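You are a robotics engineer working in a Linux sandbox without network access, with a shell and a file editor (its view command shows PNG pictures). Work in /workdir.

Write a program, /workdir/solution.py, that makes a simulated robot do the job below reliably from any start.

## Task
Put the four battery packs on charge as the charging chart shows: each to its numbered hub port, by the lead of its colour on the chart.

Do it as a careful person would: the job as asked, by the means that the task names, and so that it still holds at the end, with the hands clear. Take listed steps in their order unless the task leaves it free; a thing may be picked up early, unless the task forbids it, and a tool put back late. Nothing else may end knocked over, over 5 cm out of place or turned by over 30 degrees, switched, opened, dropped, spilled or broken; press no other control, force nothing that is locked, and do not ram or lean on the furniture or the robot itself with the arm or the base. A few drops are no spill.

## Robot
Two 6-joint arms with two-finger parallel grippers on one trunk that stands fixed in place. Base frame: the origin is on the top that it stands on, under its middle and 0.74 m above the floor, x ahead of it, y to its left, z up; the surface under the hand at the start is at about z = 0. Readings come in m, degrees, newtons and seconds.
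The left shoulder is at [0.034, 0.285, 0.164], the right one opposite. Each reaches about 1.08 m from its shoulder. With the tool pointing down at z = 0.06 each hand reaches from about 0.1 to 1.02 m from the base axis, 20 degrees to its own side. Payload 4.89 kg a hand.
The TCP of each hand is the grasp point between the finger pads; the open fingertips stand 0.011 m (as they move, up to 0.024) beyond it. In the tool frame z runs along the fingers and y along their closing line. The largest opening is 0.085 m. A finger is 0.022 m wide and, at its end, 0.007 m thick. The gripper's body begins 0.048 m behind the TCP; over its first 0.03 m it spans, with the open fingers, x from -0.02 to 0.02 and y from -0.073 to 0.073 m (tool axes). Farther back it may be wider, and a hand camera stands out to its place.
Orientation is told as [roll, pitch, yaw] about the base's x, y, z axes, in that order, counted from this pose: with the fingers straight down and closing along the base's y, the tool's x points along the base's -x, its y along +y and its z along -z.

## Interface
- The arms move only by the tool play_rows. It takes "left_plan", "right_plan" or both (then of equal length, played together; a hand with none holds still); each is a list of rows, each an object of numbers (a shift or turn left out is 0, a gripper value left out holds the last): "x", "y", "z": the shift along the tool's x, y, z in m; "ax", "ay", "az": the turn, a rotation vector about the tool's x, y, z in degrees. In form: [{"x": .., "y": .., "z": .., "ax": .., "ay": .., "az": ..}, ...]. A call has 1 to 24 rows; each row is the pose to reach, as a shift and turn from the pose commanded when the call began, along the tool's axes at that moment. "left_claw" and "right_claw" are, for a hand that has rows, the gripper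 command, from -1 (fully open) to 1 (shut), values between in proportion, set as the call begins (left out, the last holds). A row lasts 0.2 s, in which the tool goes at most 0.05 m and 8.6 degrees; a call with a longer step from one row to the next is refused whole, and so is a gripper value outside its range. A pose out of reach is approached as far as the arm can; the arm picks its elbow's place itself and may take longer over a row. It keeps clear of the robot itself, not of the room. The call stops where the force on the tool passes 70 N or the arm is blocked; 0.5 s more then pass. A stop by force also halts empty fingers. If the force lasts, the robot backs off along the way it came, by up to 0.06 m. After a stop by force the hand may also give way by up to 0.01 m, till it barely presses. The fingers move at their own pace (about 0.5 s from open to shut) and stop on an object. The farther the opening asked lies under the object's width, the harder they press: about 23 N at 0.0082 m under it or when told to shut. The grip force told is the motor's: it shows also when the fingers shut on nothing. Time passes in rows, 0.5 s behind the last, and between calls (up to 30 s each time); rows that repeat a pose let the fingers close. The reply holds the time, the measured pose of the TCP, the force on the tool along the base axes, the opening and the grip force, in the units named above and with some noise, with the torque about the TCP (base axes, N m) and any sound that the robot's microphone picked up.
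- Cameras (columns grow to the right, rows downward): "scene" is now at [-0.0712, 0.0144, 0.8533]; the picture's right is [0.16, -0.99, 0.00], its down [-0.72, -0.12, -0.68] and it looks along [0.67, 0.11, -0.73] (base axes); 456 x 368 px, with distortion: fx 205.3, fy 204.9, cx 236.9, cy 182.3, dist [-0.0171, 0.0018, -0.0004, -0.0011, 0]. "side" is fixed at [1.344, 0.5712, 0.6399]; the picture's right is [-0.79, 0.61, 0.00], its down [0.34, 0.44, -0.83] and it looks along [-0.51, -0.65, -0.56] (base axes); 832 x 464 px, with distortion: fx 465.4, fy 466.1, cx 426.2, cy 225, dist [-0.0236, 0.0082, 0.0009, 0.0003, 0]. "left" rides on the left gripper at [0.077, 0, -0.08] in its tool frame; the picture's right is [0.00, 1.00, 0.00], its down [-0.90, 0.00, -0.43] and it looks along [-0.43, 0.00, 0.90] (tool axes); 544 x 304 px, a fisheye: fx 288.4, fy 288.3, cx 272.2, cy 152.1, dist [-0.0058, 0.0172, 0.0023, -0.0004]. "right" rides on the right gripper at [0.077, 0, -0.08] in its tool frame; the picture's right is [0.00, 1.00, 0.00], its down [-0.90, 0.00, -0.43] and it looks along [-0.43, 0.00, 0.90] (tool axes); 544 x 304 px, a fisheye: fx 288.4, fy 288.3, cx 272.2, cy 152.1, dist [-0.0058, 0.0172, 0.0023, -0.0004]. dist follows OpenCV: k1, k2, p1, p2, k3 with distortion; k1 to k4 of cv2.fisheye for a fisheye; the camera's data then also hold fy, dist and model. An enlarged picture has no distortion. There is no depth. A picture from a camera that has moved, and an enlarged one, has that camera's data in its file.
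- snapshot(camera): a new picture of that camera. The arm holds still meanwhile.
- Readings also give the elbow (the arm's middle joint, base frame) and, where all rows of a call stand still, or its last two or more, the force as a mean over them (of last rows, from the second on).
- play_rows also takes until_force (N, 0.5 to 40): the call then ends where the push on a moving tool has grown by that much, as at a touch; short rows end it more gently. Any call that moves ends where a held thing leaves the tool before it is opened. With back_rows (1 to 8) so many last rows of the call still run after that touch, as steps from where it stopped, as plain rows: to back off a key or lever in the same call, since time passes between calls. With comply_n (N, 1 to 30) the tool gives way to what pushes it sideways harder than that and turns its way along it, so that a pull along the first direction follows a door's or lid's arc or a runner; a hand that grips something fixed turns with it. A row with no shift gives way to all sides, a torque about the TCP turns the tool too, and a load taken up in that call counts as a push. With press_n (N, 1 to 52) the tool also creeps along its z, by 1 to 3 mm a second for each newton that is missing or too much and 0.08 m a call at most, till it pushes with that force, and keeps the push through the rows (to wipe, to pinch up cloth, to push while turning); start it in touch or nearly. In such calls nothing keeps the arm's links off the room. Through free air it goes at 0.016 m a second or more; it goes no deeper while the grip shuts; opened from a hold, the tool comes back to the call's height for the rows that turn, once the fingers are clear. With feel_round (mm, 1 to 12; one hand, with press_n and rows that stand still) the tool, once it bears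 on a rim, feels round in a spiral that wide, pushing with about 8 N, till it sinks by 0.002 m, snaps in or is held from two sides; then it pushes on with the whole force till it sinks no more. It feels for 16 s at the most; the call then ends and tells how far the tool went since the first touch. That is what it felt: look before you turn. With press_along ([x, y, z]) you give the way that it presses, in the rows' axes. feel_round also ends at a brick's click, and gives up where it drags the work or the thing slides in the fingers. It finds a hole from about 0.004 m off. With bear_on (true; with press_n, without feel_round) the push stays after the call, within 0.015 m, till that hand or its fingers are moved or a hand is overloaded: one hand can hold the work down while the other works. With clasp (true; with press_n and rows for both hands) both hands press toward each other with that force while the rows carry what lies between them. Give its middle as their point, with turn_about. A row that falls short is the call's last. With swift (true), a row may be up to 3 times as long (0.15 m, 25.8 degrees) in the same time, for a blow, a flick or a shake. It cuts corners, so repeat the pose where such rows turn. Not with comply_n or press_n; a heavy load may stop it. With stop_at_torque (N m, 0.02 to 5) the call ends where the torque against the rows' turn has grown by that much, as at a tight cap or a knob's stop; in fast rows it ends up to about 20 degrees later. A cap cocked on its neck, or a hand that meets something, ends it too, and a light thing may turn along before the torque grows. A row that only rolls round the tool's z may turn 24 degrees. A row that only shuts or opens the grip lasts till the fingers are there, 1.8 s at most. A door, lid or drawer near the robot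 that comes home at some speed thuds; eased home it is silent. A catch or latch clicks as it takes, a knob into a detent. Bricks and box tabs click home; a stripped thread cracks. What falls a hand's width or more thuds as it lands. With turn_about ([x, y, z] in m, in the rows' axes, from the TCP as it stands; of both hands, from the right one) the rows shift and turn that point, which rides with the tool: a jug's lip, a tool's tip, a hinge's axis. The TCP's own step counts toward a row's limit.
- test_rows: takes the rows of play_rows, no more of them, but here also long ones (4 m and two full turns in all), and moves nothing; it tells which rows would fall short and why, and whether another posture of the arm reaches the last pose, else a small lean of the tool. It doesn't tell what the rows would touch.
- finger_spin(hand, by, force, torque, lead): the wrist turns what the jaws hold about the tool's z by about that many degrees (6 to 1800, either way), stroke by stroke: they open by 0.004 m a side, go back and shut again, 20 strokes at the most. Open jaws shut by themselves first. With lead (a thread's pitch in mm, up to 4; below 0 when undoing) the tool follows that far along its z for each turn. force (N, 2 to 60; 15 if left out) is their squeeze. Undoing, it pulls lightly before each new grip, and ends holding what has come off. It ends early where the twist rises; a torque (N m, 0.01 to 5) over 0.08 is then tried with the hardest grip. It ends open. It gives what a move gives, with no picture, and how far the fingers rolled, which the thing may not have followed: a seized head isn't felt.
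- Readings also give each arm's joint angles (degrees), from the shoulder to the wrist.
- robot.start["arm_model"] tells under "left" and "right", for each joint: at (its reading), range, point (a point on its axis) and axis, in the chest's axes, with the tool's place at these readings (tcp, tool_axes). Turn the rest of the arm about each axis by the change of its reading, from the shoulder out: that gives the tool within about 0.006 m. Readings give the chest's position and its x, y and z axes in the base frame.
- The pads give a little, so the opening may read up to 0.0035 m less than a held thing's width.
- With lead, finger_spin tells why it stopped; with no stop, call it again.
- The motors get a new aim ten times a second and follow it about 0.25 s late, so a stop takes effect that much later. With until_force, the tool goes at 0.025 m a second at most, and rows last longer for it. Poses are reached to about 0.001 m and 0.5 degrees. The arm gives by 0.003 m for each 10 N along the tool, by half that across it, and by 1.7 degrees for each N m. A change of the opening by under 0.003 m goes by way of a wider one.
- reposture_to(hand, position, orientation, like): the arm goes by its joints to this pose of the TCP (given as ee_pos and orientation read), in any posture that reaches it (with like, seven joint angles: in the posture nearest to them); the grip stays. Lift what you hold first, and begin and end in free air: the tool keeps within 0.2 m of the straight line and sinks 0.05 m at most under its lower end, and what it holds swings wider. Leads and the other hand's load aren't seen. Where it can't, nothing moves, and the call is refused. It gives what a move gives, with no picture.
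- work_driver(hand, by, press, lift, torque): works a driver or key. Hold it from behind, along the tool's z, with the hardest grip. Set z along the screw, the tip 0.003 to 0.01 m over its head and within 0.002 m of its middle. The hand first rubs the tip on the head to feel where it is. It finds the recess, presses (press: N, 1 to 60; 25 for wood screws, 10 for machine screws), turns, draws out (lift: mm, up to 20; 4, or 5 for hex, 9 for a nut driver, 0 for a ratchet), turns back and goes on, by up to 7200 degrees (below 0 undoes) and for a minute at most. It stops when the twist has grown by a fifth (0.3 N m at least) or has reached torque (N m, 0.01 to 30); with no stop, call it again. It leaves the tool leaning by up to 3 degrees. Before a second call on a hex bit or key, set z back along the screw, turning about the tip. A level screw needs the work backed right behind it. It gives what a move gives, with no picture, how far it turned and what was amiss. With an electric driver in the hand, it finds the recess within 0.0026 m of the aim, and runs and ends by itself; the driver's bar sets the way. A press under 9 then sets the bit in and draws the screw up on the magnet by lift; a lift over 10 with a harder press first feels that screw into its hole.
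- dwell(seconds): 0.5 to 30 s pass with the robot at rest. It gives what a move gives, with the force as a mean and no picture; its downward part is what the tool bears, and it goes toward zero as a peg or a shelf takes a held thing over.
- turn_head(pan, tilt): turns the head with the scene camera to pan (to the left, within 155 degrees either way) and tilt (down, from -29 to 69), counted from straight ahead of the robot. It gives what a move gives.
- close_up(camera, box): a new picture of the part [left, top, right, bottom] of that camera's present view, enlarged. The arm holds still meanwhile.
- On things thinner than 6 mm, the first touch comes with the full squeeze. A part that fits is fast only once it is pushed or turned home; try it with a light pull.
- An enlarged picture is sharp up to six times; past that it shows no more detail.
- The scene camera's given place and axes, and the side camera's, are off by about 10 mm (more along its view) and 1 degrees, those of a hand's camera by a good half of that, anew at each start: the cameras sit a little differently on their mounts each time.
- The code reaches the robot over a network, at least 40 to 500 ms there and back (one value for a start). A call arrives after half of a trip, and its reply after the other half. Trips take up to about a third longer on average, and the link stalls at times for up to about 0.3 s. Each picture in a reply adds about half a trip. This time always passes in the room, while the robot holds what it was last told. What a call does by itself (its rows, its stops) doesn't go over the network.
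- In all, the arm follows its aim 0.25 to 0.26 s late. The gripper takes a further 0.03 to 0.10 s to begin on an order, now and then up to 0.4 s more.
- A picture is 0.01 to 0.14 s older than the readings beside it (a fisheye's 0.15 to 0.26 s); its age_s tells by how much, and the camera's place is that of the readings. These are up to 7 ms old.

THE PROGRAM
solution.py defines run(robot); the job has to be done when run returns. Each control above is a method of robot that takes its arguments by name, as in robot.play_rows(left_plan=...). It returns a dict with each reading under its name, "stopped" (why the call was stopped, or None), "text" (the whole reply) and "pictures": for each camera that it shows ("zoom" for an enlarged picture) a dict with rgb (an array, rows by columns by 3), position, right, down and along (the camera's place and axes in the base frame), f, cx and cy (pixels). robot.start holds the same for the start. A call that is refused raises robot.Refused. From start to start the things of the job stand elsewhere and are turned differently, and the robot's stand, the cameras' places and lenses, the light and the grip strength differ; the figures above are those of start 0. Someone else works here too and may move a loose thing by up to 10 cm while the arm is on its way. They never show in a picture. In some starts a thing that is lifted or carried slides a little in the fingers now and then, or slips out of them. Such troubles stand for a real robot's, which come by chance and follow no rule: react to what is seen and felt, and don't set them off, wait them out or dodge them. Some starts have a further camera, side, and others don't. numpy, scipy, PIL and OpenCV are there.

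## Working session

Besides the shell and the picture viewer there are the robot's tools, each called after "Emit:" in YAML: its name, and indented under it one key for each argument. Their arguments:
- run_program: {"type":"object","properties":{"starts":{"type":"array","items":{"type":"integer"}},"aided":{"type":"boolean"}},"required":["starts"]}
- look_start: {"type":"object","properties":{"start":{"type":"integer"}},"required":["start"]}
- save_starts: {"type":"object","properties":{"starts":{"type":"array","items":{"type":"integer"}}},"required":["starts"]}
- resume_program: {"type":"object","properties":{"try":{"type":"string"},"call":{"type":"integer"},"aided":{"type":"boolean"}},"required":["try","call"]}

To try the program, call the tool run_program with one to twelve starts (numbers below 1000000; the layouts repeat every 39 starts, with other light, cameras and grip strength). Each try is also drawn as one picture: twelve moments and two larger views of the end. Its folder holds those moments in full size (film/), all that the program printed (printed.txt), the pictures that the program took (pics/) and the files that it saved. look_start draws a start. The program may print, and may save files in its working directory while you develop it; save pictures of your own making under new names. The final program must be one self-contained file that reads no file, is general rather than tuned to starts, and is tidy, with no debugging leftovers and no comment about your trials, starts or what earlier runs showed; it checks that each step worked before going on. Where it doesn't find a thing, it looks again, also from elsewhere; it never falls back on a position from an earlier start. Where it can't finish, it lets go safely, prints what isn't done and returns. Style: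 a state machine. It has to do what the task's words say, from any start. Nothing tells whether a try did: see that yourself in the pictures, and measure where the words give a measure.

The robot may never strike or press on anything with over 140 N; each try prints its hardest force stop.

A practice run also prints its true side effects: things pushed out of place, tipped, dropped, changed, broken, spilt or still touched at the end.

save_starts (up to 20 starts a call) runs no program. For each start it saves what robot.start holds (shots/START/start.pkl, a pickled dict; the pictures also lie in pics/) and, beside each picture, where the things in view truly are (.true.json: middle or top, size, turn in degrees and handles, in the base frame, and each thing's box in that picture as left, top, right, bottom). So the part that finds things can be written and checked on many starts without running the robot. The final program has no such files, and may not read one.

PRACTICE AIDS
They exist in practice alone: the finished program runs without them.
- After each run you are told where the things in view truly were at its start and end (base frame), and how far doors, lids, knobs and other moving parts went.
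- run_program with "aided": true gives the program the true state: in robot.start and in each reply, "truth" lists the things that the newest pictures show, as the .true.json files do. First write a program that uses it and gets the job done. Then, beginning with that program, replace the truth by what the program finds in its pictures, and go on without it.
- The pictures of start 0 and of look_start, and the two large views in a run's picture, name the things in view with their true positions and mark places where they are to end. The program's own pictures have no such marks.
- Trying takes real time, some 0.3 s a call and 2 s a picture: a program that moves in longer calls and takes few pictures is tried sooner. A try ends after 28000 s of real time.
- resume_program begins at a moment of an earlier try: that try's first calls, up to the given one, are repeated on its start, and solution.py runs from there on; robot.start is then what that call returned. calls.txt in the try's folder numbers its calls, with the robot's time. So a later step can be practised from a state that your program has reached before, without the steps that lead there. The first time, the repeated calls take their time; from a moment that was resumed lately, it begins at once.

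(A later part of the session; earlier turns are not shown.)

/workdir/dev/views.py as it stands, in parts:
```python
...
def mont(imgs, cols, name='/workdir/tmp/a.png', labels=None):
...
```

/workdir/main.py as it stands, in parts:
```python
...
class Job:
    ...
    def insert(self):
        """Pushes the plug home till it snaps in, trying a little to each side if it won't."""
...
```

Emit:
run_program:
  starts: [124,125,126,127,128,129,130,131,133,135,138,154]

```text
start 124: the program ran to its end; ended at 888 s after 582 calls; force stops 0; side effects: none; picture: runs/025_start124/film.png
truly, at the start (base frame, m): green lead middle [0.927, -0.206, 0.002]; large green plug middle [0.838, -0.099, 0.005], turned 66.0 degrees; small green plug middle [0.789, -0.213, 0.004], turned 66.0 degrees; red lead middle [0.964, -0.344, 0.002]; large red plug middle [0.826, -0.347, 0.005], turned 118.0 degrees; small red plug middle [0.884, -0.457, 0.004], turned 118.0 degrees; yellow lead middle [0.893, 0.328, 0.002]; large yellow plug middle [0.775, 0.256, 0.005], turned 94.0 degrees; small yellow plug middle [0.766, 0.38, 0.004], turned 94.0 degrees; blue lead middle [0.913, 0.074, 0.002]; large blue plug middle [0.776, 0.055, 0.005], turned 71.0 degrees; small blue plug middle [0.817, 0.172, 0.004], turned 71.0 degrees; battery pack middle [0.66, 0.26, 0.028], turned 90.0 degrees; battery pack middle [0.66, 0.15, 0.028], turned 90.0 degrees; battery pack middle [0.66, -0.25, 0.028], turned 90.0 degrees; battery pack middle [0.66, -0.36, 0.028], turned 90.0 degrees
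truly, at the end (base frame, m): green lead middle [0.854, -0.23, 0.013]; large green plug middle [0.744, -0.104, 0.028], turned 90.0 degrees; small green plug middle [0.744, -0.36, 0.027], turned 90.0 degrees; red lead middle [0.859, -0.146, 0.012]; large red plug middle [0.744, -0.032, 0.028], turned 90.0 degrees; small red plug middle [0.744, -0.25, 0.028], turned 90.0 degrees; yellow lead middle [0.86, 0.044, 0.014]; large yellow plug middle [0.744, -0.068, 0.028], turned 90.0 degrees; small yellow plug middle [0.744, 0.15, 0.028], turned 90.0 degrees; blue lead middle [0.859, 0.146, 0.013]; large blue plug middle [0.744, 0.04, 0.028], turned 90.0 degrees; small blue plug middle [0.744, 0.26, 0.028], turned 90.0 degrees; battery pack middle [0.659, -0.25, 0.028], turned 90.0 degrees; battery pack middle [0.66, 0.26, 0.028], turned 90.0 degrees; battery pack middle [0.659, -0.36, 0.028], turned 90.0 degrees; charging chart middle [0.461, -0.05, 0.133], turned 90.0 degrees
truly, parts that move: brown snack box left back ear turns from 90 (shut) to 0 (open) degrees: 0 at the start, 0 to 0 on the way, 0 at the end; brown snack box left side turns from 90 (shut) to 0 (open) degrees: 0 at the start, 0 to 0 on the way, 0 at the end
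chart: pack A by the green lead to port 2, pack B by the red lead to port 4, pack C by the yellow lead to port 3, pack D by the blue lead to port 6
all packs are on charge as the chart shows

start 125: the program ran to its end; ended at 1082 s after 689 calls; force stops 0; side effects: none; picture: runs/025_start125/film.png
truly, at the start (base frame, m): green lead middle [0.995, -0.171, 0.003]; large green plug middle [0.872, -0.108, 0.005], turned 89.0 degrees; small green plug middle [0.871, -0.232, 0.004], turned 89.0 degrees; red lead middle [1.038, -0.368, 0.0]; large red plug middle [0.921, -0.296, 0.005], turned 85.0 degrees; small red plug middle [0.911, -0.42, 0.004], turned 85.0 degrees; yellow lead middle [0.903, 0.249, 0.002]; large yellow plug middle [0.782, 0.181, 0.005], turned 93.0 degrees; small yellow plug middle [0.777, 0.305, 0.004], turned 93.0 degrees; blue lead middle [1.003, -0.116, 0.002]; large blue plug middle [0.876, -0.172, 0.005], turned 87.0 degrees; small blue plug middle [0.884, -0.048, 0.004], turned 87.0 degrees; battery pack middle [0.66, 0.21, 0.028], turned 90.0 degrees; charging chart middle [0.472, -0.085, 0.133], turned 90.0 degrees; battery pack middle [0.66, 0.1, 0.028], turned 90.0 degrees; battery pack middle [0.66, -0.3, 0.028], turned 90.0 degrees
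truly, at the end (base frame, m): green lead middle [0.849, -0.263, 0.013]; large green plug middle [0.744, -0.154, 0.028], turned 90.0 degrees; small green plug middle [0.744, -0.411, 0.028], turned 90.0 degrees; red lead middle [0.854, -0.216, 0.014]; large red plug middle [0.744, -0.082, 0.028], turned 90.0 degrees; small red plug middle [0.744, -0.3, 0.028], turned 90.0 degrees; yellow lead middle [0.855, 0.009, 0.011]; large yellow plug middle [0.744, -0.118, 0.028], turned 90.0 degrees; small yellow plug middle [0.744, 0.101, 0.028], turned 90.0 degrees; blue lead middle [0.855, 0.08, 0.016]; large blue plug middle [0.744, -0.01, 0.028], turned 90.0 degrees; small blue plug middle [0.744, 0.21, 0.028], turned 90.0 degrees; charging chart middle [0.472, -0.085, 0.133], turned 90.0 degrees; battery pack middle [0.66, 0.21, 0.028], turned 90.0 degrees; battery pack middle [0.659, -0.3, 0.028], turned 90.0 degrees; battery pack middle [0.659, -0.41, 0.028], turned 90.0 degrees
truly, parts that move: brown snack box left back ear turns from 90 (shut) to 0 (open) degrees: 0 at the start, 0 to 0 on the way, 0 at the end; brown snack box left side turns from 90 (shut) to 0 (open) degrees: 0 at the start, 0 to 0 on the way, 0 at the end; brown snack box left front ear turns from 90 (shut) to 0 (open) degrees: -0 at the start, -0 to -0 on the way, -0 at the end
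chart: pack A by the green lead to port 2, pack B by the red lead to port 4, pack C by the yellow lead to port 3, pack D by the blue lead to port 6
all packs are on charge as the chart shows

start 126: the program ran to its end; ended at 1011 s after 558 calls; force stops 0; side effects: none; picture: runs/025_start126/film.png
truly, at the start (base frame, m): green lead middle [0.915, -0.224, 0.003]; large green plug middle [0.804, -0.157, 0.005], turned 79.0 degrees; small green plug middle [0.78, -0.279, 0.004], turned 79.0 degrees; red lead middle [1.024, -0.419, 0.001]; large red plug middle [0.969, -0.292, 0.005], turned 50.0 degrees; small red plug middle [0.89, -0.388, 0.004], turned 50.0 degrees; yellow lead middle [0.999, 0.334, 0.002]; large yellow plug middle [0.934, 0.212, 0.005], turned 125.0 degrees; small yellow plug middle [0.863, 0.313, 0.004], turned 125.0 degrees; blue lead middle [0.933, -0.094, 0.002]; large blue plug middle [0.794, -0.087, 0.005], turned 61.0 degrees; small blue plug middle [0.856, 0.021, 0.004], turned 61.0 degrees; battery pack middle [0.66, -0.25, 0.028], turned 90.0 degrees; battery pack middle [0.66, -0.36, 0.028], turned 90.0 degrees; battery pack middle [0.66, 0.26, 0.028], turned 90.0 degrees; charging chart middle [0.467, -0.032, 0.133], turned 89.0 degrees
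truly, at the end (base frame, m): green lead middle [0.853, -0.224, 0.013]; large green plug middle [0.744, -0.104, 0.028], turned 90.0 degrees; small green plug middle [0.744, -0.36, 0.028], turned 90.0 degrees; red lead middle [0.86, -0.141, 0.015]; large red plug middle [0.744, -0.032, 0.028], turned 90.0 degrees; small red plug middle [0.744, -0.25, 0.028], turned 90.0 degrees; yellow lead middle [0.86, 0.04, 0.014]; large yellow plug middle [0.744, -0.068, 0.028], turned 90.0 degrees; small yellow plug middle [0.744, 0.15, 0.028], turned 90.0 degrees; blue lead middle [0.859, 0.148, 0.012]; large blue plug middle [0.744, 0.04, 0.028], turned 90.0 degrees; small blue plug middle [0.744, 0.26, 0.028], turned 90.0 degrees; battery pack middle [0.66, 0.26, 0.028], turned 90.0 degrees; battery pack middle [0.66, -0.25, 0.028], turned 90.0 degrees; battery pack middle [0.659, -0.36, 0.028], turned 90.0 degrees; battery pack middle [0.66, 0.15, 0.028], turned 90.0 degrees
truly, parts that move: brown snack box left back ear turns from 90 (shut) to 0 (open) degrees: 0 at the start, 0 to 0 on the way, 0 at the end; brown snack box left side turns from 90 (shut) to 0 (open) degrees: 0 at the start, 0 to 0 on the way, 0 at the end
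chart: pack A by the green lead to port 2, pack B by the red lead to port 4, pack C by the yellow lead to port 3, pack D by the blue lead to port 6
all packs are on charge as the chart shows

start 127: the program ran to its end; ended at 1202 s after 641 calls; force stops 0; side effects: none; picture: runs/025_start127/film.png
truly, at the start (base frame, m): green lead middle [0.903, -0.217, 0.002]; large green plug middle [0.797, -0.129, 0.005], turned 77.0 degrees; small green plug middle [0.769, -0.25, 0.004], turned 77.0 degrees; red lead middle [1.001, -0.379, 0.002]; large red plug middle [0.883, -0.307, 0.005], turned 85.0 degrees; small red plug middle [0.873, -0.431, 0.004], turned 85.0 degrees; yellow lead middle [0.972, 0.138, 0.002]; large yellow plug middle [0.843, 0.087, 0.005], turned 85.0 degrees; small yellow plug middle [0.855, 0.211, 0.004], turned 85.0 degrees; blue lead middle [0.931, 0.005, 0.002]; large blue plug middle [0.821, -0.078, 0.005], turned 100.0 degrees; small blue plug middle [0.799, 0.044, 0.004], turned 100.0 degrees; battery pack middle [0.66, -0.36, 0.028], turned 90.0 degrees; battery pack middle [0.66, -0.25, 0.028], turned 90.0 degrees; battery pack middle [0.66, 0.15, 0.028], turned 90.0 degrees; charging chart middle [0.474, -0.058, 0.133], turned 90.0 degrees
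truly, at the end (base frame, m): green lead middle [0.854, -0.229, 0.012]; large green plug middle [0.744, -0.104, 0.028], turned 90.0 degrees; small green plug middle [0.744, -0.359, 0.028], turned 90.0 degrees; red lead middle [0.86, -0.144, 0.013]; large red plug middle [0.744, -0.032, 0.028], turned 90.0 degrees; small red plug middle [0.744, -0.25, 0.028], turned 90.0 degrees; yellow lead middle [0.86, 0.043, 0.014]; large yellow plug middle [0.744, -0.068, 0.028], turned 90.0 degrees; small yellow plug middle [0.744, 0.151, 0.028], turned 90.0 degrees; blue lead middle [0.859, 0.146, 0.012]; large blue plug middle [0.744, 0.04, 0.028], turned 90.0 degrees; small blue plug middle [0.744, 0.26, 0.028], turned 90.0 degrees; battery pack middle [0.659, -0.25, 0.028], turned 90.0 degrees; battery pack middle [0.66, 0.26, 0.028], turned 90.0 degrees; charging chart middle [0.474, -0.058, 0.133], turned 90.0 degrees; battery pack middle [0.66, -0.36, 0.028], turned 90.0 degrees
truly, parts that move: brown snack box left back ear turns from 90 (shut) to 0 (open) degrees: 0 at the start, 0 to 0 on the way, 0 at the end; brown snack box left side turns from 90 (shut) to 0 (open) degrees: 0 at the start, 0 to 0 on the way, 0 at the end; brown snack box left front ear turns from 90 (shut) to 0 (open) degrees: -0 at the start, -0 to -0 on the way, -0 at the end
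chart: pack A by the green lead to port 2, pack B by the red lead to port 4, pack C by the yellow lead to port 3, pack D by the blue lead to port 6
all packs are on charge as the chart shows

start 128: the program ran to its end; ended at 762 s after 528 calls; force stops 0; side effects: none; picture: runs/025_start128/film.png
truly, at the start (base frame, m): green lead middle [0.942, -0.212, 0.002]; large green plug middle [0.825, -0.139, 0.005], turned 85.0 degrees; small green plug middle [0.813, -0.263, 0.004], turned 85.0 degrees; red lead middle [0.984, -0.411, 0.002]; large red plug middle [0.864, -0.342, 0.005], turned 87.0 degrees; small red plug middle [0.857, -0.466, 0.004], turned 87.0 degrees; yellow lead middle [0.975, 0.322, 0.002]; large yellow plug middle [0.9, 0.206, 0.005], turned 120.0 degrees; small yellow plug middle [0.837, 0.313, 0.004], turned 120.0 degrees; blue lead middle [0.917, -0.003, 0.002]; large blue plug middle [0.781, -0.027, 0.005], turned 73.0 degrees; small blue plug middle [0.816, 0.091, 0.004], turned 73.0 degrees; charging chart middle [0.461, -0.05, 0.133], turned 90.0 degrees; battery pack middle [0.66, 0.15, 0.028], turned 90.0 degrees; battery pack middle [0.66, -0.25, 0.028], turned 90.0 degrees; battery pack middle [0.66, 0.26, 0.028], turned 90.0 degrees
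truly, at the end (base frame, m): green lead middle [0.854, -0.234, 0.012]; large green plug middle [0.744, -0.104, 0.028], turned 90.0 degrees; small green plug middle [0.744, -0.36, 0.028], turned 90.0 degrees; red lead middle [0.86, -0.141, 0.013]; large red plug middle [0.744, -0.032, 0.028], turned 90.0 degrees; small red plug middle [0.744, -0.25, 0.028], turned 90.0 degrees; yellow lead middle [0.859, 0.046, 0.013]; large yellow plug middle [0.744, -0.068, 0.028], turned 90.0 degrees; small yellow plug middle [0.744, 0.151, 0.028], turned 90.0 degrees; blue lead middle [0.859, 0.148, 0.013]; large blue plug middle [0.744, 0.04, 0.028], turned 90.0 degrees; small blue plug middle [0.744, 0.26, 0.028], turned 90.0 degrees; battery pack middle [0.66, 0.26, 0.028], turned 90.0 degrees; battery pack middle [0.66, -0.25, 0.028], turned 90.0 degrees; battery pack middle [0.66, -0.36, 0.028], turned 90.0 degrees; charging chart middle [0.461, -0.05, 0.133], turned 90.0 degrees
truly, parts that move: brown snack box left back ear turns from 90 (shut) to 0 (open) degrees: 0 at the start, 0 to 0 on the way, 0 at the end; brown snack box left side turns from 90 (shut) to 0 (open) degrees: 0 at the start, 0 to 0 on the way, 0 at the end
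chart: pack A by the green lead to port 2, pack B by the red lead to port 4, pack C by the yellow lead to port 3, pack D by the blue lead to port 6
all packs are on charge as the chart shows

start 129: the program ran to its end; ended at 1028 s after 719 calls; force stops 0; side effects: none; picture: runs/025_start129/film.png
truly, at the start (base frame, m): green lead middle [0.99, -0.167, 0.002]; large green plug middle [0.858, -0.126, 0.005], turned 99.0 degrees; small green plug middle [0.878, -0.249, 0.004], turned 100.0 degrees; red lead middle [0.908, -0.364, 0.002]; large red plug middle [0.784, -0.303, 0.005], turned 91.0 degrees; small red plug middle [0.786, -0.427, 0.004], turned 91.0 degrees; yellow lead middle [0.899, 0.231, 0.002]; large yellow plug middle [0.788, 0.149, 0.005], turned 100.0 degrees; small yellow plug middle [0.767, 0.271, 0.004], turned 100.0 degrees; blue lead middle [0.908, -0.098, 0.003]; large blue plug middle [0.777, -0.127, 0.005], turned 78.0 degrees; small blue plug middle [0.801, -0.006, 0.004], turned 75.0 degrees; charging chart middle [0.467, -0.167, 0.133], turned 90.0 degrees; battery pack middle [0.66, 0.21, 0.028], turned 90.0 degrees; leaflet middle [0.179, -0.1, 0.133], turned -90.0 degrees; battery pack middle [0.66, 0.1, 0.028], turned 90.0 degrees
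truly, at the end (base frame, m): green lead middle [0.85, -0.264, 0.014]; large green plug middle [0.744, -0.154, 0.028], turned 90.0 degrees; small green plug middle [0.744, -0.411, 0.028], turned 90.0 degrees; red lead middle [0.854, -0.213, 0.011]; large red plug middle [0.744, -0.082, 0.028], turned 90.0 degrees; small red plug middle [0.744, -0.301, 0.028], turned 90.0 degrees; yellow lead middle [0.858, -0.005, 0.014]; large yellow plug middle [0.744, -0.118, 0.028], turned 90.0 degrees; small yellow plug middle [0.744, 0.101, 0.028], turned 90.0 degrees; blue lead middle [0.859, 0.104, 0.012]; large blue plug middle [0.744, -0.01, 0.028], turned 90.0 degrees; small blue plug middle [0.744, 0.21, 0.028], turned 90.0 degrees; charging chart middle [0.467, -0.167, 0.133], turned 90.0 degrees; battery pack middle [0.66, -0.3, 0.028], turned 90.0 degrees; battery pack middle [0.66, 0.21, 0.028], turned 90.0 degrees; battery pack middle [0.659, -0.41, 0.028], turned 90.0 degrees
truly, parts that move: brown snack box left back ear turns from 90 (shut) to 0 (open) degrees: 0 at the start, 0 to 0 on the way, 0 at the end; brown snack box left side turns from 90 (shut) to 0 (open) degrees: 0 at the start, 0 to 0 on the way, 0 at the end; brown snack box left front ear turns from 90 (shut) to 0 (open) degrees: -0 at the start, -0 to -0 on the way, -0 at the end
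chart: pack A by the green lead to port 2, pack B by the red lead to port 4, pack C by the yellow lead to port 3, pack D by the blue lead to port 6
all packs are on charge as the chart shows

start 130: the program ran to its end; ended at 2347 s after 1573 calls; force stops 0; side effects: none; picture: runs/025_start130/film.png
truly, at the start (base frame, m): green lead middle [0.984, -0.049, 0.003]; large green plug middle [0.847, -0.05, 0.005], turned 117.0 degrees; small green plug middle [0.902, -0.16, 0.004], turned 117.0 degrees; red lead middle [0.925, -0.336, 0.002]; large red plug middle [0.811, -0.258, 0.005], turned 82.0 degrees; small red plug middle [0.794, -0.381, 0.004], turned 82.0 degrees; yellow lead middle [0.998, 0.18, 0.003]; large yellow plug middle [0.9, 0.076, 0.005], turned 112.0 degrees; small yellow plug middle [0.864, 0.204, 0.004], turned 107.0 degrees; blue lead middle [0.955, 0.038, 0.003]; large blue plug middle [0.817, 0.03, 0.005], turned 66.0 degrees; small blue plug middle [0.867, 0.144, 0.004], turned 67.0 degrees; charging chart middle [0.461, -0.05, 0.133], turned 90.0 degrees; battery pack middle [0.66, -0.25, 0.028], turned 90.0 degrees; battery pack middle [0.66, 0.15, 0.028], turned 90.0 degrees; battery pack middle [0.66, -0.36, 0.028], turned 90.0 degrees
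truly, at the end (base frame, m): green lead middle [0.891, -0.146, 0.006]; large green plug middle [0.777, -0.1, 0.009], turned 112.0 degrees; small green plug middle [0.783, -0.278, 0.009], turned 125.0 degrees; red lead middle [0.859, -0.139, 0.012]; large red plug middle [0.744, -0.032, 0.028], turned 90.0 degrees; small red plug middle [0.744, -0.25, 0.028], turned 90.0 degrees; yellow lead middle [0.859, 0.045, 0.012]; large yellow plug middle [0.744, -0.068, 0.027], turned 90.0 degrees; small yellow plug middle [0.744, 0.15, 0.028], turned 90.0 degrees; blue lead middle [0.86, 0.148, 0.013]; large blue plug middle [0.744, 0.04, 0.028], turned 90.0 degrees; small blue plug middle [0.744, 0.259, 0.028], turned 90.0 degrees; battery pack middle [0.66, 0.26, 0.028], turned 90.0 degrees; battery pack middle [0.659, -0.25, 0.028], turned 90.0 degrees; battery pack middle [0.66, -0.36, 0.028], turned 90.0 degrees; charging chart middle [0.461, -0.05, 0.133], turned 90.0 degrees
truly, parts that move: brown snack box left back ear turns from 90 (shut) to 0 (open) degrees: 0 at the start, 0 to 0 on the way, 0 at the end; brown snack box left side turns from 90 (shut) to 0 (open) degrees: 0 at the start, 0 to 0 on the way, 0 at the end; brown snack box left front ear turns from 90 (shut) to 0 (open) degrees: -0 at the start, -0 to -0 on the way, -0 at the end
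chart: pack A by the green lead to port 2, pack B by the red lead to port 4, pack C by the yellow lead to port 3, pack D by the blue lead to port 6
grasp: the fingers do not hold the large green plug (gap 18.2 mm)
grasp: the fingers do not hold the large green plug (gap 18.4 mm)
grasp: the fingers do not hold the large green plug (gap 18.5 mm)
grasp: the fingers do not hold the large green plug (gap 18.1 mm)
grasp: the fingers do not hold the large green plug (gap 18.1 mm)
insert: the large green plug did not go in
grasp: the fingers do not hold the small green plug (gap 8.5 mm)
grasp: the fingers do not hold the small green plug (gap 8.9 mm)
grasp: the fingers do not hold the small green plug (gap 9.9 mm)
grasp: the fingers do not hold the small green plug (gap 8.9 mm)
grasp: the fingers do not hold the small red plug (gap 0.0 mm)
not done: the large green plug is not in port 2
not done: the small green plug is not in pack A

start 131: the program ran to its end; ended at 1404 s after 710 calls; force stops 0; side effects: none; picture: runs/025_start131/film.png
truly, at the start (base frame, m): green lead middle [0.977, -0.077, 0.003]; large green plug middle [0.841, -0.049, 0.005], turned 104.0 degrees; small green plug middle [0.873, -0.168, 0.005], turned 109.0 degrees; red lead middle [0.922, -0.415, 0.002]; large red plug middle [0.797, -0.355, 0.005], turned 91.0 degrees; small red plug middle [0.8, -0.479, 0.004], turned 91.0 degrees; yellow lead middle [0.942, 0.328, 0.002]; large yellow plug middle [0.827, 0.252, 0.005], turned 97.0 degrees; small yellow plug middle [0.813, 0.375, 0.004], turned 97.0 degrees; blue lead middle [0.954, -0.101, 0.004]; large blue plug middle [0.818, -0.124, 0.005], turned 73.0 degrees; small blue plug middle [0.854, -0.004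, 0.005], turned 72.0 degrees; battery pack middle [0.66, -0.25, 0.028], turned 90.0 degrees; charging chart middle [0.468, -0.033, 0.133], turned 90.0 degrees; battery pack middle [0.66, 0.15, 0.028], turned 90.0 degrees; battery pack middle [0.66, 0.26, 0.028], turned 90.0 degrees
truly, at the end (base frame, m): green lead middle [0.854, -0.231, 0.012]; large green plug middle [0.744, -0.104, 0.028], turned 90.0 degrees; small green plug middle [0.744, -0.36, 0.028], turned 90.0 degrees; red lead middle [0.86, -0.141, 0.013]; large red plug middle [0.744, -0.032, 0.028], turned 90.0 degrees; small red plug middle [0.744, -0.25, 0.028], turned 90.0 degrees; yellow lead middle [0.86, 0.042, 0.014]; large yellow plug middle [0.744, -0.068, 0.028], turned 90.0 degrees; small yellow plug middle [0.744, 0.15, 0.028], turned 90.0 degrees; blue lead middle [0.859, 0.149, 0.012]; large blue plug middle [0.744, 0.04, 0.028], turned 90.0 degrees; small blue plug middle [0.744, 0.261, 0.028], turned 90.0 degrees; battery pack middle [0.659, -0.25, 0.028], turned 90.0 degrees; battery pack middle [0.66, 0.26, 0.028], turned 90.0 degrees; battery pack middle [0.659, -0.36, 0.028], turned 90.0 degrees; charging chart middle [0.468, -0.033, 0.133], turned 90.0 degrees
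truly, parts that move: brown snack box left back ear turns from 90 (shut) to 0 (open) degrees: 0 at the start, 0 to 0 on the way, 0 at the end; brown snack box left side turns from 90 (shut) to 0 (open) degrees: 0 at the start, 0 to 0 on the way, 0 at the end; brown snack box left front ear turns from 90 (shut) to 0 (open) degrees: -0 at the start, -0 to -0 on the way, -0 at the end
chart: pack A by the green lead to port 2, pack B by the red lead to port 4, pack C by the yellow lead to port 3, pack D by the blue lead to port 6
grasp: the fingers do not hold the large blue plug (gap 0.0 mm)
all packs are on charge as the chart shows

start 133: the program ran to its end; ended at 899 s after 637 calls; force stops 0; side effects: none; picture: runs/025_start133/film.png
truly, at the start (base frame, m): green lead middle [0.962, -0.076, 0.002]; large green plug middle [0.836, -0.021, 0.005], turned 93.0 degrees; small green plug middle [0.842, -0.145, 0.004], turned 93.0 degrees; red lead middle [0.905, -0.385, 0.002]; large red plug middle [0.814, -0.281, 0.005], turned 68.0 degrees; small red plug middle [0.767, -0.395, 0.004], turned 68.0 degrees; yellow lead middle [0.886, 0.415, 0.002]; large yellow plug middle [0.809, 0.3, 0.005], turned 119.0 degrees; small yellow plug middle [0.748, 0.409, 0.004], turned 119.0 degrees; blue lead middle [0.947, 0.108, 0.002]; large blue plug middle [0.822, 0.048, 0.005], turned 89.0 degrees; small blue plug middle [0.825, 0.172, 0.004], turned 89.0 degrees; battery pack middle [0.66, 0.2, 0.028], turned 90.0 degrees; battery pack middle [0.66, 0.31, 0.028], turned 90.0 degrees; charging chart middle [0.469, 0.04, 0.133], turned 88.0 degrees; battery pack middle [0.66, -0.2, 0.028], turned 90.0 degrees
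truly, at the end (base frame, m): green lead middle [0.854, -0.18, 0.014]; large green plug middle [0.744, -0.054, 0.028], turned 90.0 degrees; small green plug middle [0.744, -0.31, 0.028], turned 90.0 degrees; red lead middle [0.859, -0.098, 0.012]; large red plug middle [0.744, 0.018, 0.028], turned 90.0 degrees; small red plug middle [0.744, -0.2, 0.028], turned 90.0 degrees; yellow lead middle [0.859, 0.097, 0.013]; large yellow plug middle [0.744, -0.018, 0.028], turned 90.0 degrees; small yellow plug middle [0.744, 0.2, 0.028], turned 90.0 degrees; blue lead middle [0.859, 0.197, 0.013]; large blue plug middle [0.744, 0.09, 0.028], turned 90.0 degrees; small blue plug middle [0.744, 0.31, 0.028], turned 90.0 degrees; battery pack middle [0.659, -0.31, 0.028], turned 90.0 degrees; battery pack middle [0.66, 0.31, 0.028], turned 90.0 degrees; battery pack middle [0.659, -0.2, 0.028], turned 90.0 degrees; battery pack middle [0.66, 0.2, 0.028], turned 90.0 degrees
truly, parts that move: brown snack box left back ear turns from 90 (shut) to 0 (open) degrees: 0 at the start, 0 to 0 on the way, 0 at the end; brown snack box left side turns from 90 (shut) to 0 (open) degrees: 0 at the start, 0 to 0 on the way, 0 at the end
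chart: pack A by the green lead to port 2, pack B by the red lead to port 4, pack C by the yellow lead to port 3, pack D by the blue lead to port 6
all packs are on charge as the chart shows

start 135: the program ran to its end; ended at 1006 s after 652 calls; force stops 0; side effects: none; picture: runs/025_start135/film.png
truly, at the start (base frame, m): green lead middle [0.991, -0.134, 0.002]; large green plug middle [0.888, -0.039, 0.005], turned 76.0 degrees; small green plug middle [0.856, -0.162, 0.004], turned 75.0 degrees; red lead middle [0.893, -0.461, 0.002]; large red plug middle [0.793, -0.365, 0.005], turned 73.0 degrees; small red plug middle [0.757, -0.483, 0.004], turned 73.0 degrees; yellow lead middle [0.939, 0.247, 0.002]; large yellow plug middle [0.801, 0.256, 0.005], turned 60.0 degrees; small yellow plug middle [0.864, 0.363, 0.004], turned 60.0 degrees; blue lead middle [0.94, -0.004, 0.003]; large blue plug middle [0.816, -0.068, 0.005], turned 87.0 degrees; small blue plug middle [0.817, 0.056, 0.004], turned 90.0 degrees; charging chart middle [0.465, 0.003, 0.133], turned 90.0 degrees; battery pack middle [0.66, -0.25, 0.028], turned 90.0 degrees; battery pack middle [0.66, 0.15, 0.028], turned 90.0 degrees; battery pack middle [0.66, -0.36, 0.028], turned 90.0 degrees
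truly, at the end (base frame, m): green lead middle [0.852, -0.219, 0.014]; large green plug middle [0.744, -0.104, 0.028], turned 89.0 degrees; small green plug middle [0.744, -0.36, 0.028], turned 90.0 degrees; red lead middle [0.854, -0.164, 0.011]; large red plug middle [0.744, -0.032, 0.028], turned 90.0 degrees; small red plug middle [0.744, -0.25, 0.028], turned 90.0 degrees; yellow lead middle [0.859, 0.045, 0.012]; large yellow plug middle [0.744, -0.068, 0.028], turned 90.0 degrees; small yellow plug middle [0.744, 0.15, 0.028], turned 90.0 degrees; blue lead middle [0.86, 0.148, 0.013]; large blue plug middle [0.744, 0.04, 0.028], turned 90.0 degrees; small blue plug middle [0.744, 0.259, 0.028], turned 90.0 degrees; battery pack middle [0.659, -0.25, 0.028], turned 90.0 degrees; battery pack middle [0.66, 0.26, 0.028], turned 90.0 degrees; battery pack middle [0.659, -0.36, 0.028], turned 90.0 degrees; battery pack middle [0.66, 0.15, 0.028], turned 90.0 degrees
truly, parts that move: brown snack box left back ear turns from 90 (shut) to 0 (open) degrees: 0 at the start, 0 to 0 on the way, 0 at the end; brown snack box left side turns from 90 (shut) to 0 (open) degrees: 0 at the start, 0 to 0 on the way, 0 at the end; brown snack box left front ear turns from 90 (shut) to 0 (open) degrees: -0 at the start, -0 to -0 on the way, -0 at the end
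chart: pack A by the green lead to port 2, pack B by the red lead to port 4, pack C by the yellow lead to port 3, pack D by the blue lead to port 6
all packs are on charge as the chart shows

start 138: the program ran to its end; ended at 1017 s after 630 calls; force stops 0; side effects: none; picture: runs/025_start138/film.png
truly, at the start (base frame, m): green lead middle [0.919, -0.053, 0.002]; large green plug middle [0.781, -0.043, 0.005], turned 113.0 degrees; small green plug middle [0.828, -0.157, 0.004], turned 113.0 degrees; red lead middle [0.945, -0.304, 0.002]; large red plug middle [0.813, -0.262, 0.005], turned 99.0 degrees; small red plug middle [0.833, -0.384, 0.004], turned 99.0 degrees; yellow lead middle [0.916, 0.357, 0.002]; large yellow plug middle [0.778, 0.363, 0.005], turned 61.0 degrees; small yellow plug middle [0.839, 0.471, 0.004], turned 61.0 degrees; blue lead middle [0.903, 0.16, 0.002]; large blue plug middle [0.778, 0.1, 0.005], turned 89.0 degrees; small blue plug middle [0.781, 0.224, 0.004], turned 89.0 degrees; charging chart middle [0.468, 0.125, 0.133], turned 89.0 degrees; battery pack middle [0.66, 0.25, 0.028], turned 90.0 degrees; battery pack middle [0.66, 0.36, 0.028], turned 90.0 degrees; battery pack middle [0.66, -0.26, 0.028], turned 90.0 degrees
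truly, at the end (base frame, m): green lead middle [0.854, -0.131, 0.012]; large green plug middle [0.744, -0.004, 0.028], turned 90.0 degrees; small green plug middle [0.744, -0.26, 0.028], turned 90.0 degrees; red lead middle [0.86, -0.041, 0.013]; large red plug middle [0.744, 0.068, 0.028], turned 90.0 degrees; small red plug middle [0.744, -0.15, 0.028], turned 90.0 degrees; yellow lead middle [0.859, 0.139, 0.012]; large yellow plug middle [0.744, 0.032, 0.028], turned 90.0 degrees; small yellow plug middle [0.744, 0.25, 0.028], turned 90.0 degrees; blue lead middle [0.86, 0.251, 0.013]; large blue plug middle [0.744, 0.14, 0.028], turned 90.0 degrees; small blue plug middle [0.744, 0.36, 0.028], turned 90.0 degrees; charging chart middle [0.468, 0.125, 0.133], turned 89.0 degrees; battery pack middle [0.66, 0.25, 0.028], turned 90.0 degrees; battery pack middle [0.659, -0.26, 0.028], turned 90.0 degrees; battery pack middle [0.66, 0.36, 0.028], turned 90.0 degrees
truly, parts that move: brown snack box left side turns from 90 (shut) to 0 (open) degrees: 0 at the start, 0 to 0 on the way, 0 at the end
chart: pack A by the green lead to port 2, pack B by the red lead to port 4, pack C by the yellow lead to port 3, pack D by the blue lead to port 6
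all packs are on charge as the chart shows

start 154: the program ran to its end; ended at 709 s after 499 calls; force stops 0; side effects: none; picture: runs/025_start154/film.png
truly, at the start (base frame, m): green lead middle [0.929, -0.048, 0.002]; large green plug middle [0.801, -0.004, 0.005], turned 96.0 degrees; small green plug middle [0.812, -0.119, 0.004], turned 96.0 degrees; red lead middle [0.982, -0.232, 0.002]; large red plug middle [0.866, -0.157, 0.005], turned 84.0 degrees; small red plug middle [0.854, -0.28, 0.004], turned 84.0 degrees; yellow lead middle [0.938, 0.369, 0.002]; large yellow plug middle [0.815, 0.305, 0.005], turned 91.0 degrees; small yellow plug middle [0.813, 0.429, 0.004], turned 91.0 degrees; blue lead middle [0.962, 0.093, 0.002]; large blue plug middle [0.832, 0.125, 0.005], turned 55.0 degrees; small blue plug middle [0.874, 0.168, 0.004], turned 74.0 degrees; battery pack middle [0.66, -0.26, 0.028], turned 90.0 degrees; battery pack middle [0.66, -0.15, 0.028], turned 90.0 degrees; charging chart middle [0.469, 0.088, 0.133], turned 89.0 degrees; battery pack middle [0.66, 0.25, 0.028], turned 90.0 degrees
truly, at the end (base frame, m): green lead middle [0.852, -0.12, 0.013]; large green plug middle [0.744, -0.004, 0.028], turned 90.0 degrees; small green plug middle [0.744, -0.26, 0.028], turned 90.0 degrees; red lead middle [0.854, -0.066, 0.014]; large red plug middle [0.744, 0.068, 0.028], turned 90.0 degrees; small red plug middle [0.744, -0.151, 0.028], turned 90.0 degrees; yellow lead middle [0.857, 0.158, 0.015]; large yellow plug middle [0.744, 0.032, 0.028], turned 90.0 degrees; small yellow plug middle [0.744, 0.25, 0.028], turned 90.0 degrees; blue lead middle [0.853, 0.228, 0.012]; large blue plug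 middle [0.744, 0.14, 0.028], turned 90.0 degrees; small blue plug middle [0.744, 0.36, 0.028], turned 90.0 degrees; charging chart middle [0.469, 0.088, 0.133], turned 89.0 degrees; battery pack middle [0.659, -0.26, 0.028], turned 90.0 degrees; battery pack middle [0.66, 0.25, 0.028], turned 90.0 degrees; battery pack middle [0.66, 0.36, 0.028], turned 90.0 degrees
truly, parts that move: brown snack box left side turns from 90 (shut) to 0 (open) degrees: 0 at the start, 0 to 0 on the way, 0 at the end
chart: pack A by the green lead to port 2, pack B by the red lead to port 4, pack C by the yellow lead to port 3, pack D by the blue lead to port 6
all packs are on charge as the chart shows
```

```bash
cd /workdir && cat dev/film.py | head -30; ls runs/025_start130/pics | grep -c png; ls runs/025_start130/pics | grep png | tr '\n' ' ' | cut -c1-3500
```

```text
"""film.py RUN [RUN..]: the overviews from above, with the traced lines. LAST=1: only the last of each run."""
import os; from views import *
from main import *
ims = []; lab = []
for run in sys.argv[1:]:
    V = load(run); ks = [k for k in V if 'overview' in k]
    lo, hi = map(int, os.environ.get('R', '0,9999').split(','))
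    ks = [k for k in ks if lo <= int(k.split('_')[0]) <= hi]
    for k in ks[-1:] if os.environ.get('LAST') else ks:
        v = V[k]; P = grid(np.array([.895, -.04, .0045]), .37, 1.0, .001); im = np.ascontiguousarray(v.sample(P).astype(np.uint8))
        for c, line in v.extra.items():
            for p in np.int32(((line - P[0, 0]) / .001)[:, 1::-1]): cv2.circle(im, tuple(map(int, p)), 1, (0, 0, 0), -1)
        s = float(os.environ.get('S', .6)); ims.append(cv2.resize(im, None, fx=s, fy=s, interpolation=cv2.INTER_AREA)); lab.append(run[4:] + ' ' + k[:4])
mont(ims, int(os.environ.get('C', 3)), labels=lab)
305
000_left.png 000_right.png 000_scene.png 000_side.png 010_right.png 015_right.png 019_right.png 022_right.png 026_right.png 030_right.png 035_right.png 039_right.png 044_right.png 051_left.png 055_left.png 058_left.png 062_left.png 066_left.png 070_left.png 073_left.png 082_right.png 098_right.png 1003_zoom.png 1004_zoom.png 1007_zoom.png 1010_zoom.png 1016_right.png 1030_right.png 1035_zoom.png 1036_zoom.png 1039_zoom.png 1042_zoom.png 1045_zoom.png 104_zoom.png 105_zoom.png 1060_zoom.png 1061_zoom.png 1064_zoom.png 1067_zoom.png 1070_zoom.png 1085_zoom.png 1086_zoom.png 1090_zoom.png 1091_zoom.png 1094_zoom.png 1097_zoom.png 109_zoom.png 1100_zoom.png 1121_zoom.png 1122_zoom.png 1125_zoom.png 1126_zoom.png 1129_zoom.png 112_zoom.png 1130_zoom.png 1133_zoom.png 1134_zoom.png 1137_zoom.png 1140_zoom.png 1143_zoom.png 1146_zoom.png 115_zoom.png 1162_zoom.png 1163_zoom.png 1166_zoom.png 1169_zoom.png 1172_zoom.png 1175_zoom.png 1191_zoom.png 1192_zoom.png 1195_zoom.png 1196_zoom.png 1199_zoom.png 119_zoom.png 1200_zoom.png 1203_zoom.png 1204_zoom.png 1207_zoom.png 1210_zoom.png 1213_zoom.png 1216_zoom.png 122_zoom.png 1238_zoom.png 1239_zoom.png 1242_zoom.png 1245_zoom.png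 1248_zoom.png 1251_zoom.png 1266_zoom.png 126_zoom.png 1281_zoom.png 1282_zoom.png 1285_zoom.png 1286_zoom.png 1289_zoom.png 1292_zoom.png 1295_zoom.png 1298_zoom.png 1301_zoom.png 1323_zoom.png 1324_zoom.png 1327_zoom.png 1330_zoom.png 1333_zoom.png 1336_zoom.png 1339_zoom.png 1363_zoom.png 1364_zoom.png 1367_zoom.png 1370_zoom.png 1373_zoom.png 1376_zoom.png 1393_zoom.png 1410_zoom.png 1437_zoom.png 1438_zoom.png 1441_zoom.png 1444_zoom.png 1447_zoom.png 1450_zoom.png 1467_zoom.png 1484_zoom.png 1499_zoom.png 149_zoom.png 150_zoom.png 1519_left.png 1533_left.png 1538_zoom.png 1539_zoom.png 1542_zoom.png 1545_zoom.png 1548_zoom.png 154_zoom.png 1551_zoom.png 1568_zoom.png 157_zoom.png 1587_right.png 1601_right.png 1606_zoom.png 1607_zoom.png 160_zoom.png 1610_zoom.png 1613_zoom.png 1616_zoom.png 1621_right.png 1635_right.png 163_zoom.png 166_zoom.png 170_zoom.png 193_zoom.png 194_zoom.png 197_zoom.png 200_zoom.png 203_zoom.png 207_zoom.png 210_zoom.png 214_zoom.png 236_zoom.png 237_zoom.png 241_zoom.png 244_zoom.png 247_zoom.png 251_zoom.png 272_zoom.png 273_zoom.png 276_zoom.png 279_zoom.png 283_zoom.png 298_zoom.png 299_zoom.png 303_zoom.png 306_zoom.png 309_zoom.png 329_zoom.png 330_zoom.png 334_zoom.png 337_zoom.png 340_zoom.png 365_zoom.png 366_zoom.png 370_zoom.png 373_zoom.png 376_zoom.png 379_zoom.png 404_zoom.png 405_zoom.png 408_zoom.png 411_zoom.png 414_zoom.png 417_zoom.png 420_zoom.png 441_zoom.png 442_zoom.png 445_zoom.png 449_zoom.png 452_zoom.png 455_zoom.png 458_zoom.png 461_zoom.png 486_zoom.png 487_zoom.png 490_zoom.png 493_zoom.png 496_zoom.png 499_zoom.png 505_left.png 519_left.png 524_zoom.png 525_zoom.png 528_zoom.png 531_zoom.png 534_zoom.png 537_zoom.png 541_zoom.png 561_zoom.png 562_zoom.png 565_zoom.png 568_zoom.png 571_zoom.png 574_zoom.png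 578_zoom.png 601_zoom.png 602_zoom.png 605_zoom.png 608_zoom.png 611_zoom.png 614_zoom.png 618_zoom.png 639_zoom.png 640_zoom.png 643_zoom.png 646_zoom.png 649_zoom.png 652_zoom.png 669_zoom.png 670_zoom.png 673_zoom.png 676_zoom.png 679_zoom.png 682_zoom.png 698_zoom.png 699_zoom.png 702_zoom.png 705_zoom.png 709_zoom.png 712_zoom.png 728_zoom.png 729_zoom.png 732_zoom.png 733_zoom.png 736_zoom.png 737_zoom.png 740_zoom.png 741_zoom.png 744_zoom.png 747_zoom.png 750_zoom.png 753_zoom.png 773_zoom.png 774
```

View /workdir/runs/025_start130/film.png

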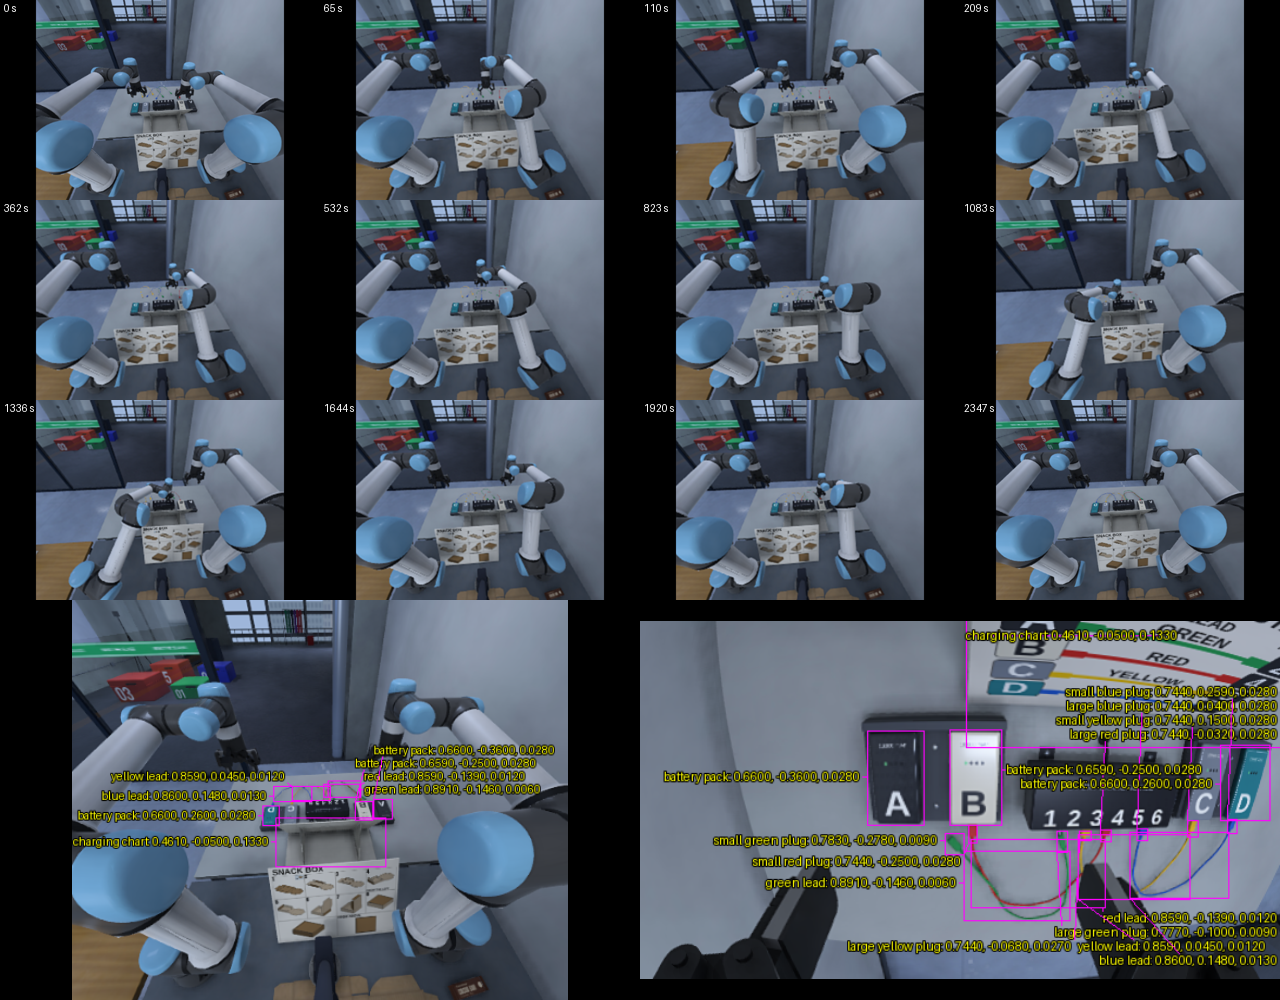

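```bash
cd /workdir && cat dev/views.py | head -40; cat > tmp/m130.py <<'EOF'
import sys,glob,json,cv2,numpy as np
sys.path.insert(0,'/workdir/dev')
from views import mont
from PIL import Image
run=sys.argv[1]; ns=sys.argv[2].split(',')
ims=[cv2.resize(np.array(Image.open(f'runs/{run}/pics/{int(n):03d}_zoom.png').convert('RGB')),(400,400),interpolation=cv2.INTER_AREA) for n in ns]
mont(ims,4,labels=ns)
EOF
python tmp/m130.py 025_start130 1010,1045,1070,1100,1146,1175,1216,1251,1301,1339,1376,1450; cat runs/025_start130/pics/1045_zoom.json
```

```text
import pickle, sys, cv2, numpy as np
sys.path.insert(0, '/workdir')
import main as M
def load(run):
    f = open('/workdir/runs/%s/views.pkl' % run, 'rb'); V = pickle.load(f)
    if isinstance(V, tuple):
        V = {V[0]: V[1]}
        while True:
            try: k, d = pickle.load(f)
            except Exception: break
            V.setdefault(k, {}).update(d)
    out = {}
    for k, v in V.items():
        w = M.View(v['pictures'] if 'pictures' in v else [v['picture']], v['tcp'], v['axes'], v['mount']); w.truth = v['truth']; w.extra = v.get('extra', {}); out[k] = w
    return out
def true_plugs(v):
    out = {}
    for n, t in v.truth.items():
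        if n.endswith('plug'):
            z, col, _ = n.split(); k = M.LARGE if z == 'large' else M.SMALL
            out[col, k] = M.Plug(col, k, np.array(t['centre']) + M.heading(t['yaw'] - 90) * (k.tip[0] - 0.008) / 2, M.wrap(t['yaw'] - 90))
    return out
def mont(imgs, cols, name='/workdir/tmp/a.png', labels=None):
    imgs = [np.ascontiguousarray(np.clip(i, 0, 255).astype(np.uint8)) for i in imgs]
    h = max(i.shape[0] for i in imgs); w = max(i.shape[1] for i in imgs)
    rows = -(-len(imgs) // cols); out = np.zeros((rows * h, cols * w, 3), np.uint8)
    for n, i in enumerate(imgs):
        if i.ndim == 2: i = np.dstack([i] * 3)
        i = i.copy()
        if labels: cv2.putText(i, str(labels[n]), (3, 13), 0, 0.45, (255, 255, 0), 1)
        out[n // cols * h:n // cols * h + i.shape[0], n % cols * w:n % cols * w + i.shape[1]] = i
    cv2.imwrite(name, out[..., ::-1])
if __name__ == '__main__':
    V = load(sys.argv[1]); cols = int(sys.argv[2]); scale = float(sys.argv[3])
    keys = [k for k in V if any(p in k for p in sys.argv[4:])]
    mont([cv2.resize(V[k].pictures[0]['rgb'], None, fx=scale, fy=scale, interpolation=cv2.INTER_AREA) for k in keys], cols, labels=keys)
    print(keys)
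{"position": [0.7399, -0.1852, 0.1938], "right": [0.0016, 1.0, 0.0017], "down": [0.8998, -0.0022, 0.4362], "along": [0.4362, 0.0008, -0.8998], "f": 567.4, "cx": 250.5, "cy": 288.8, "age_s": 0.181}
```

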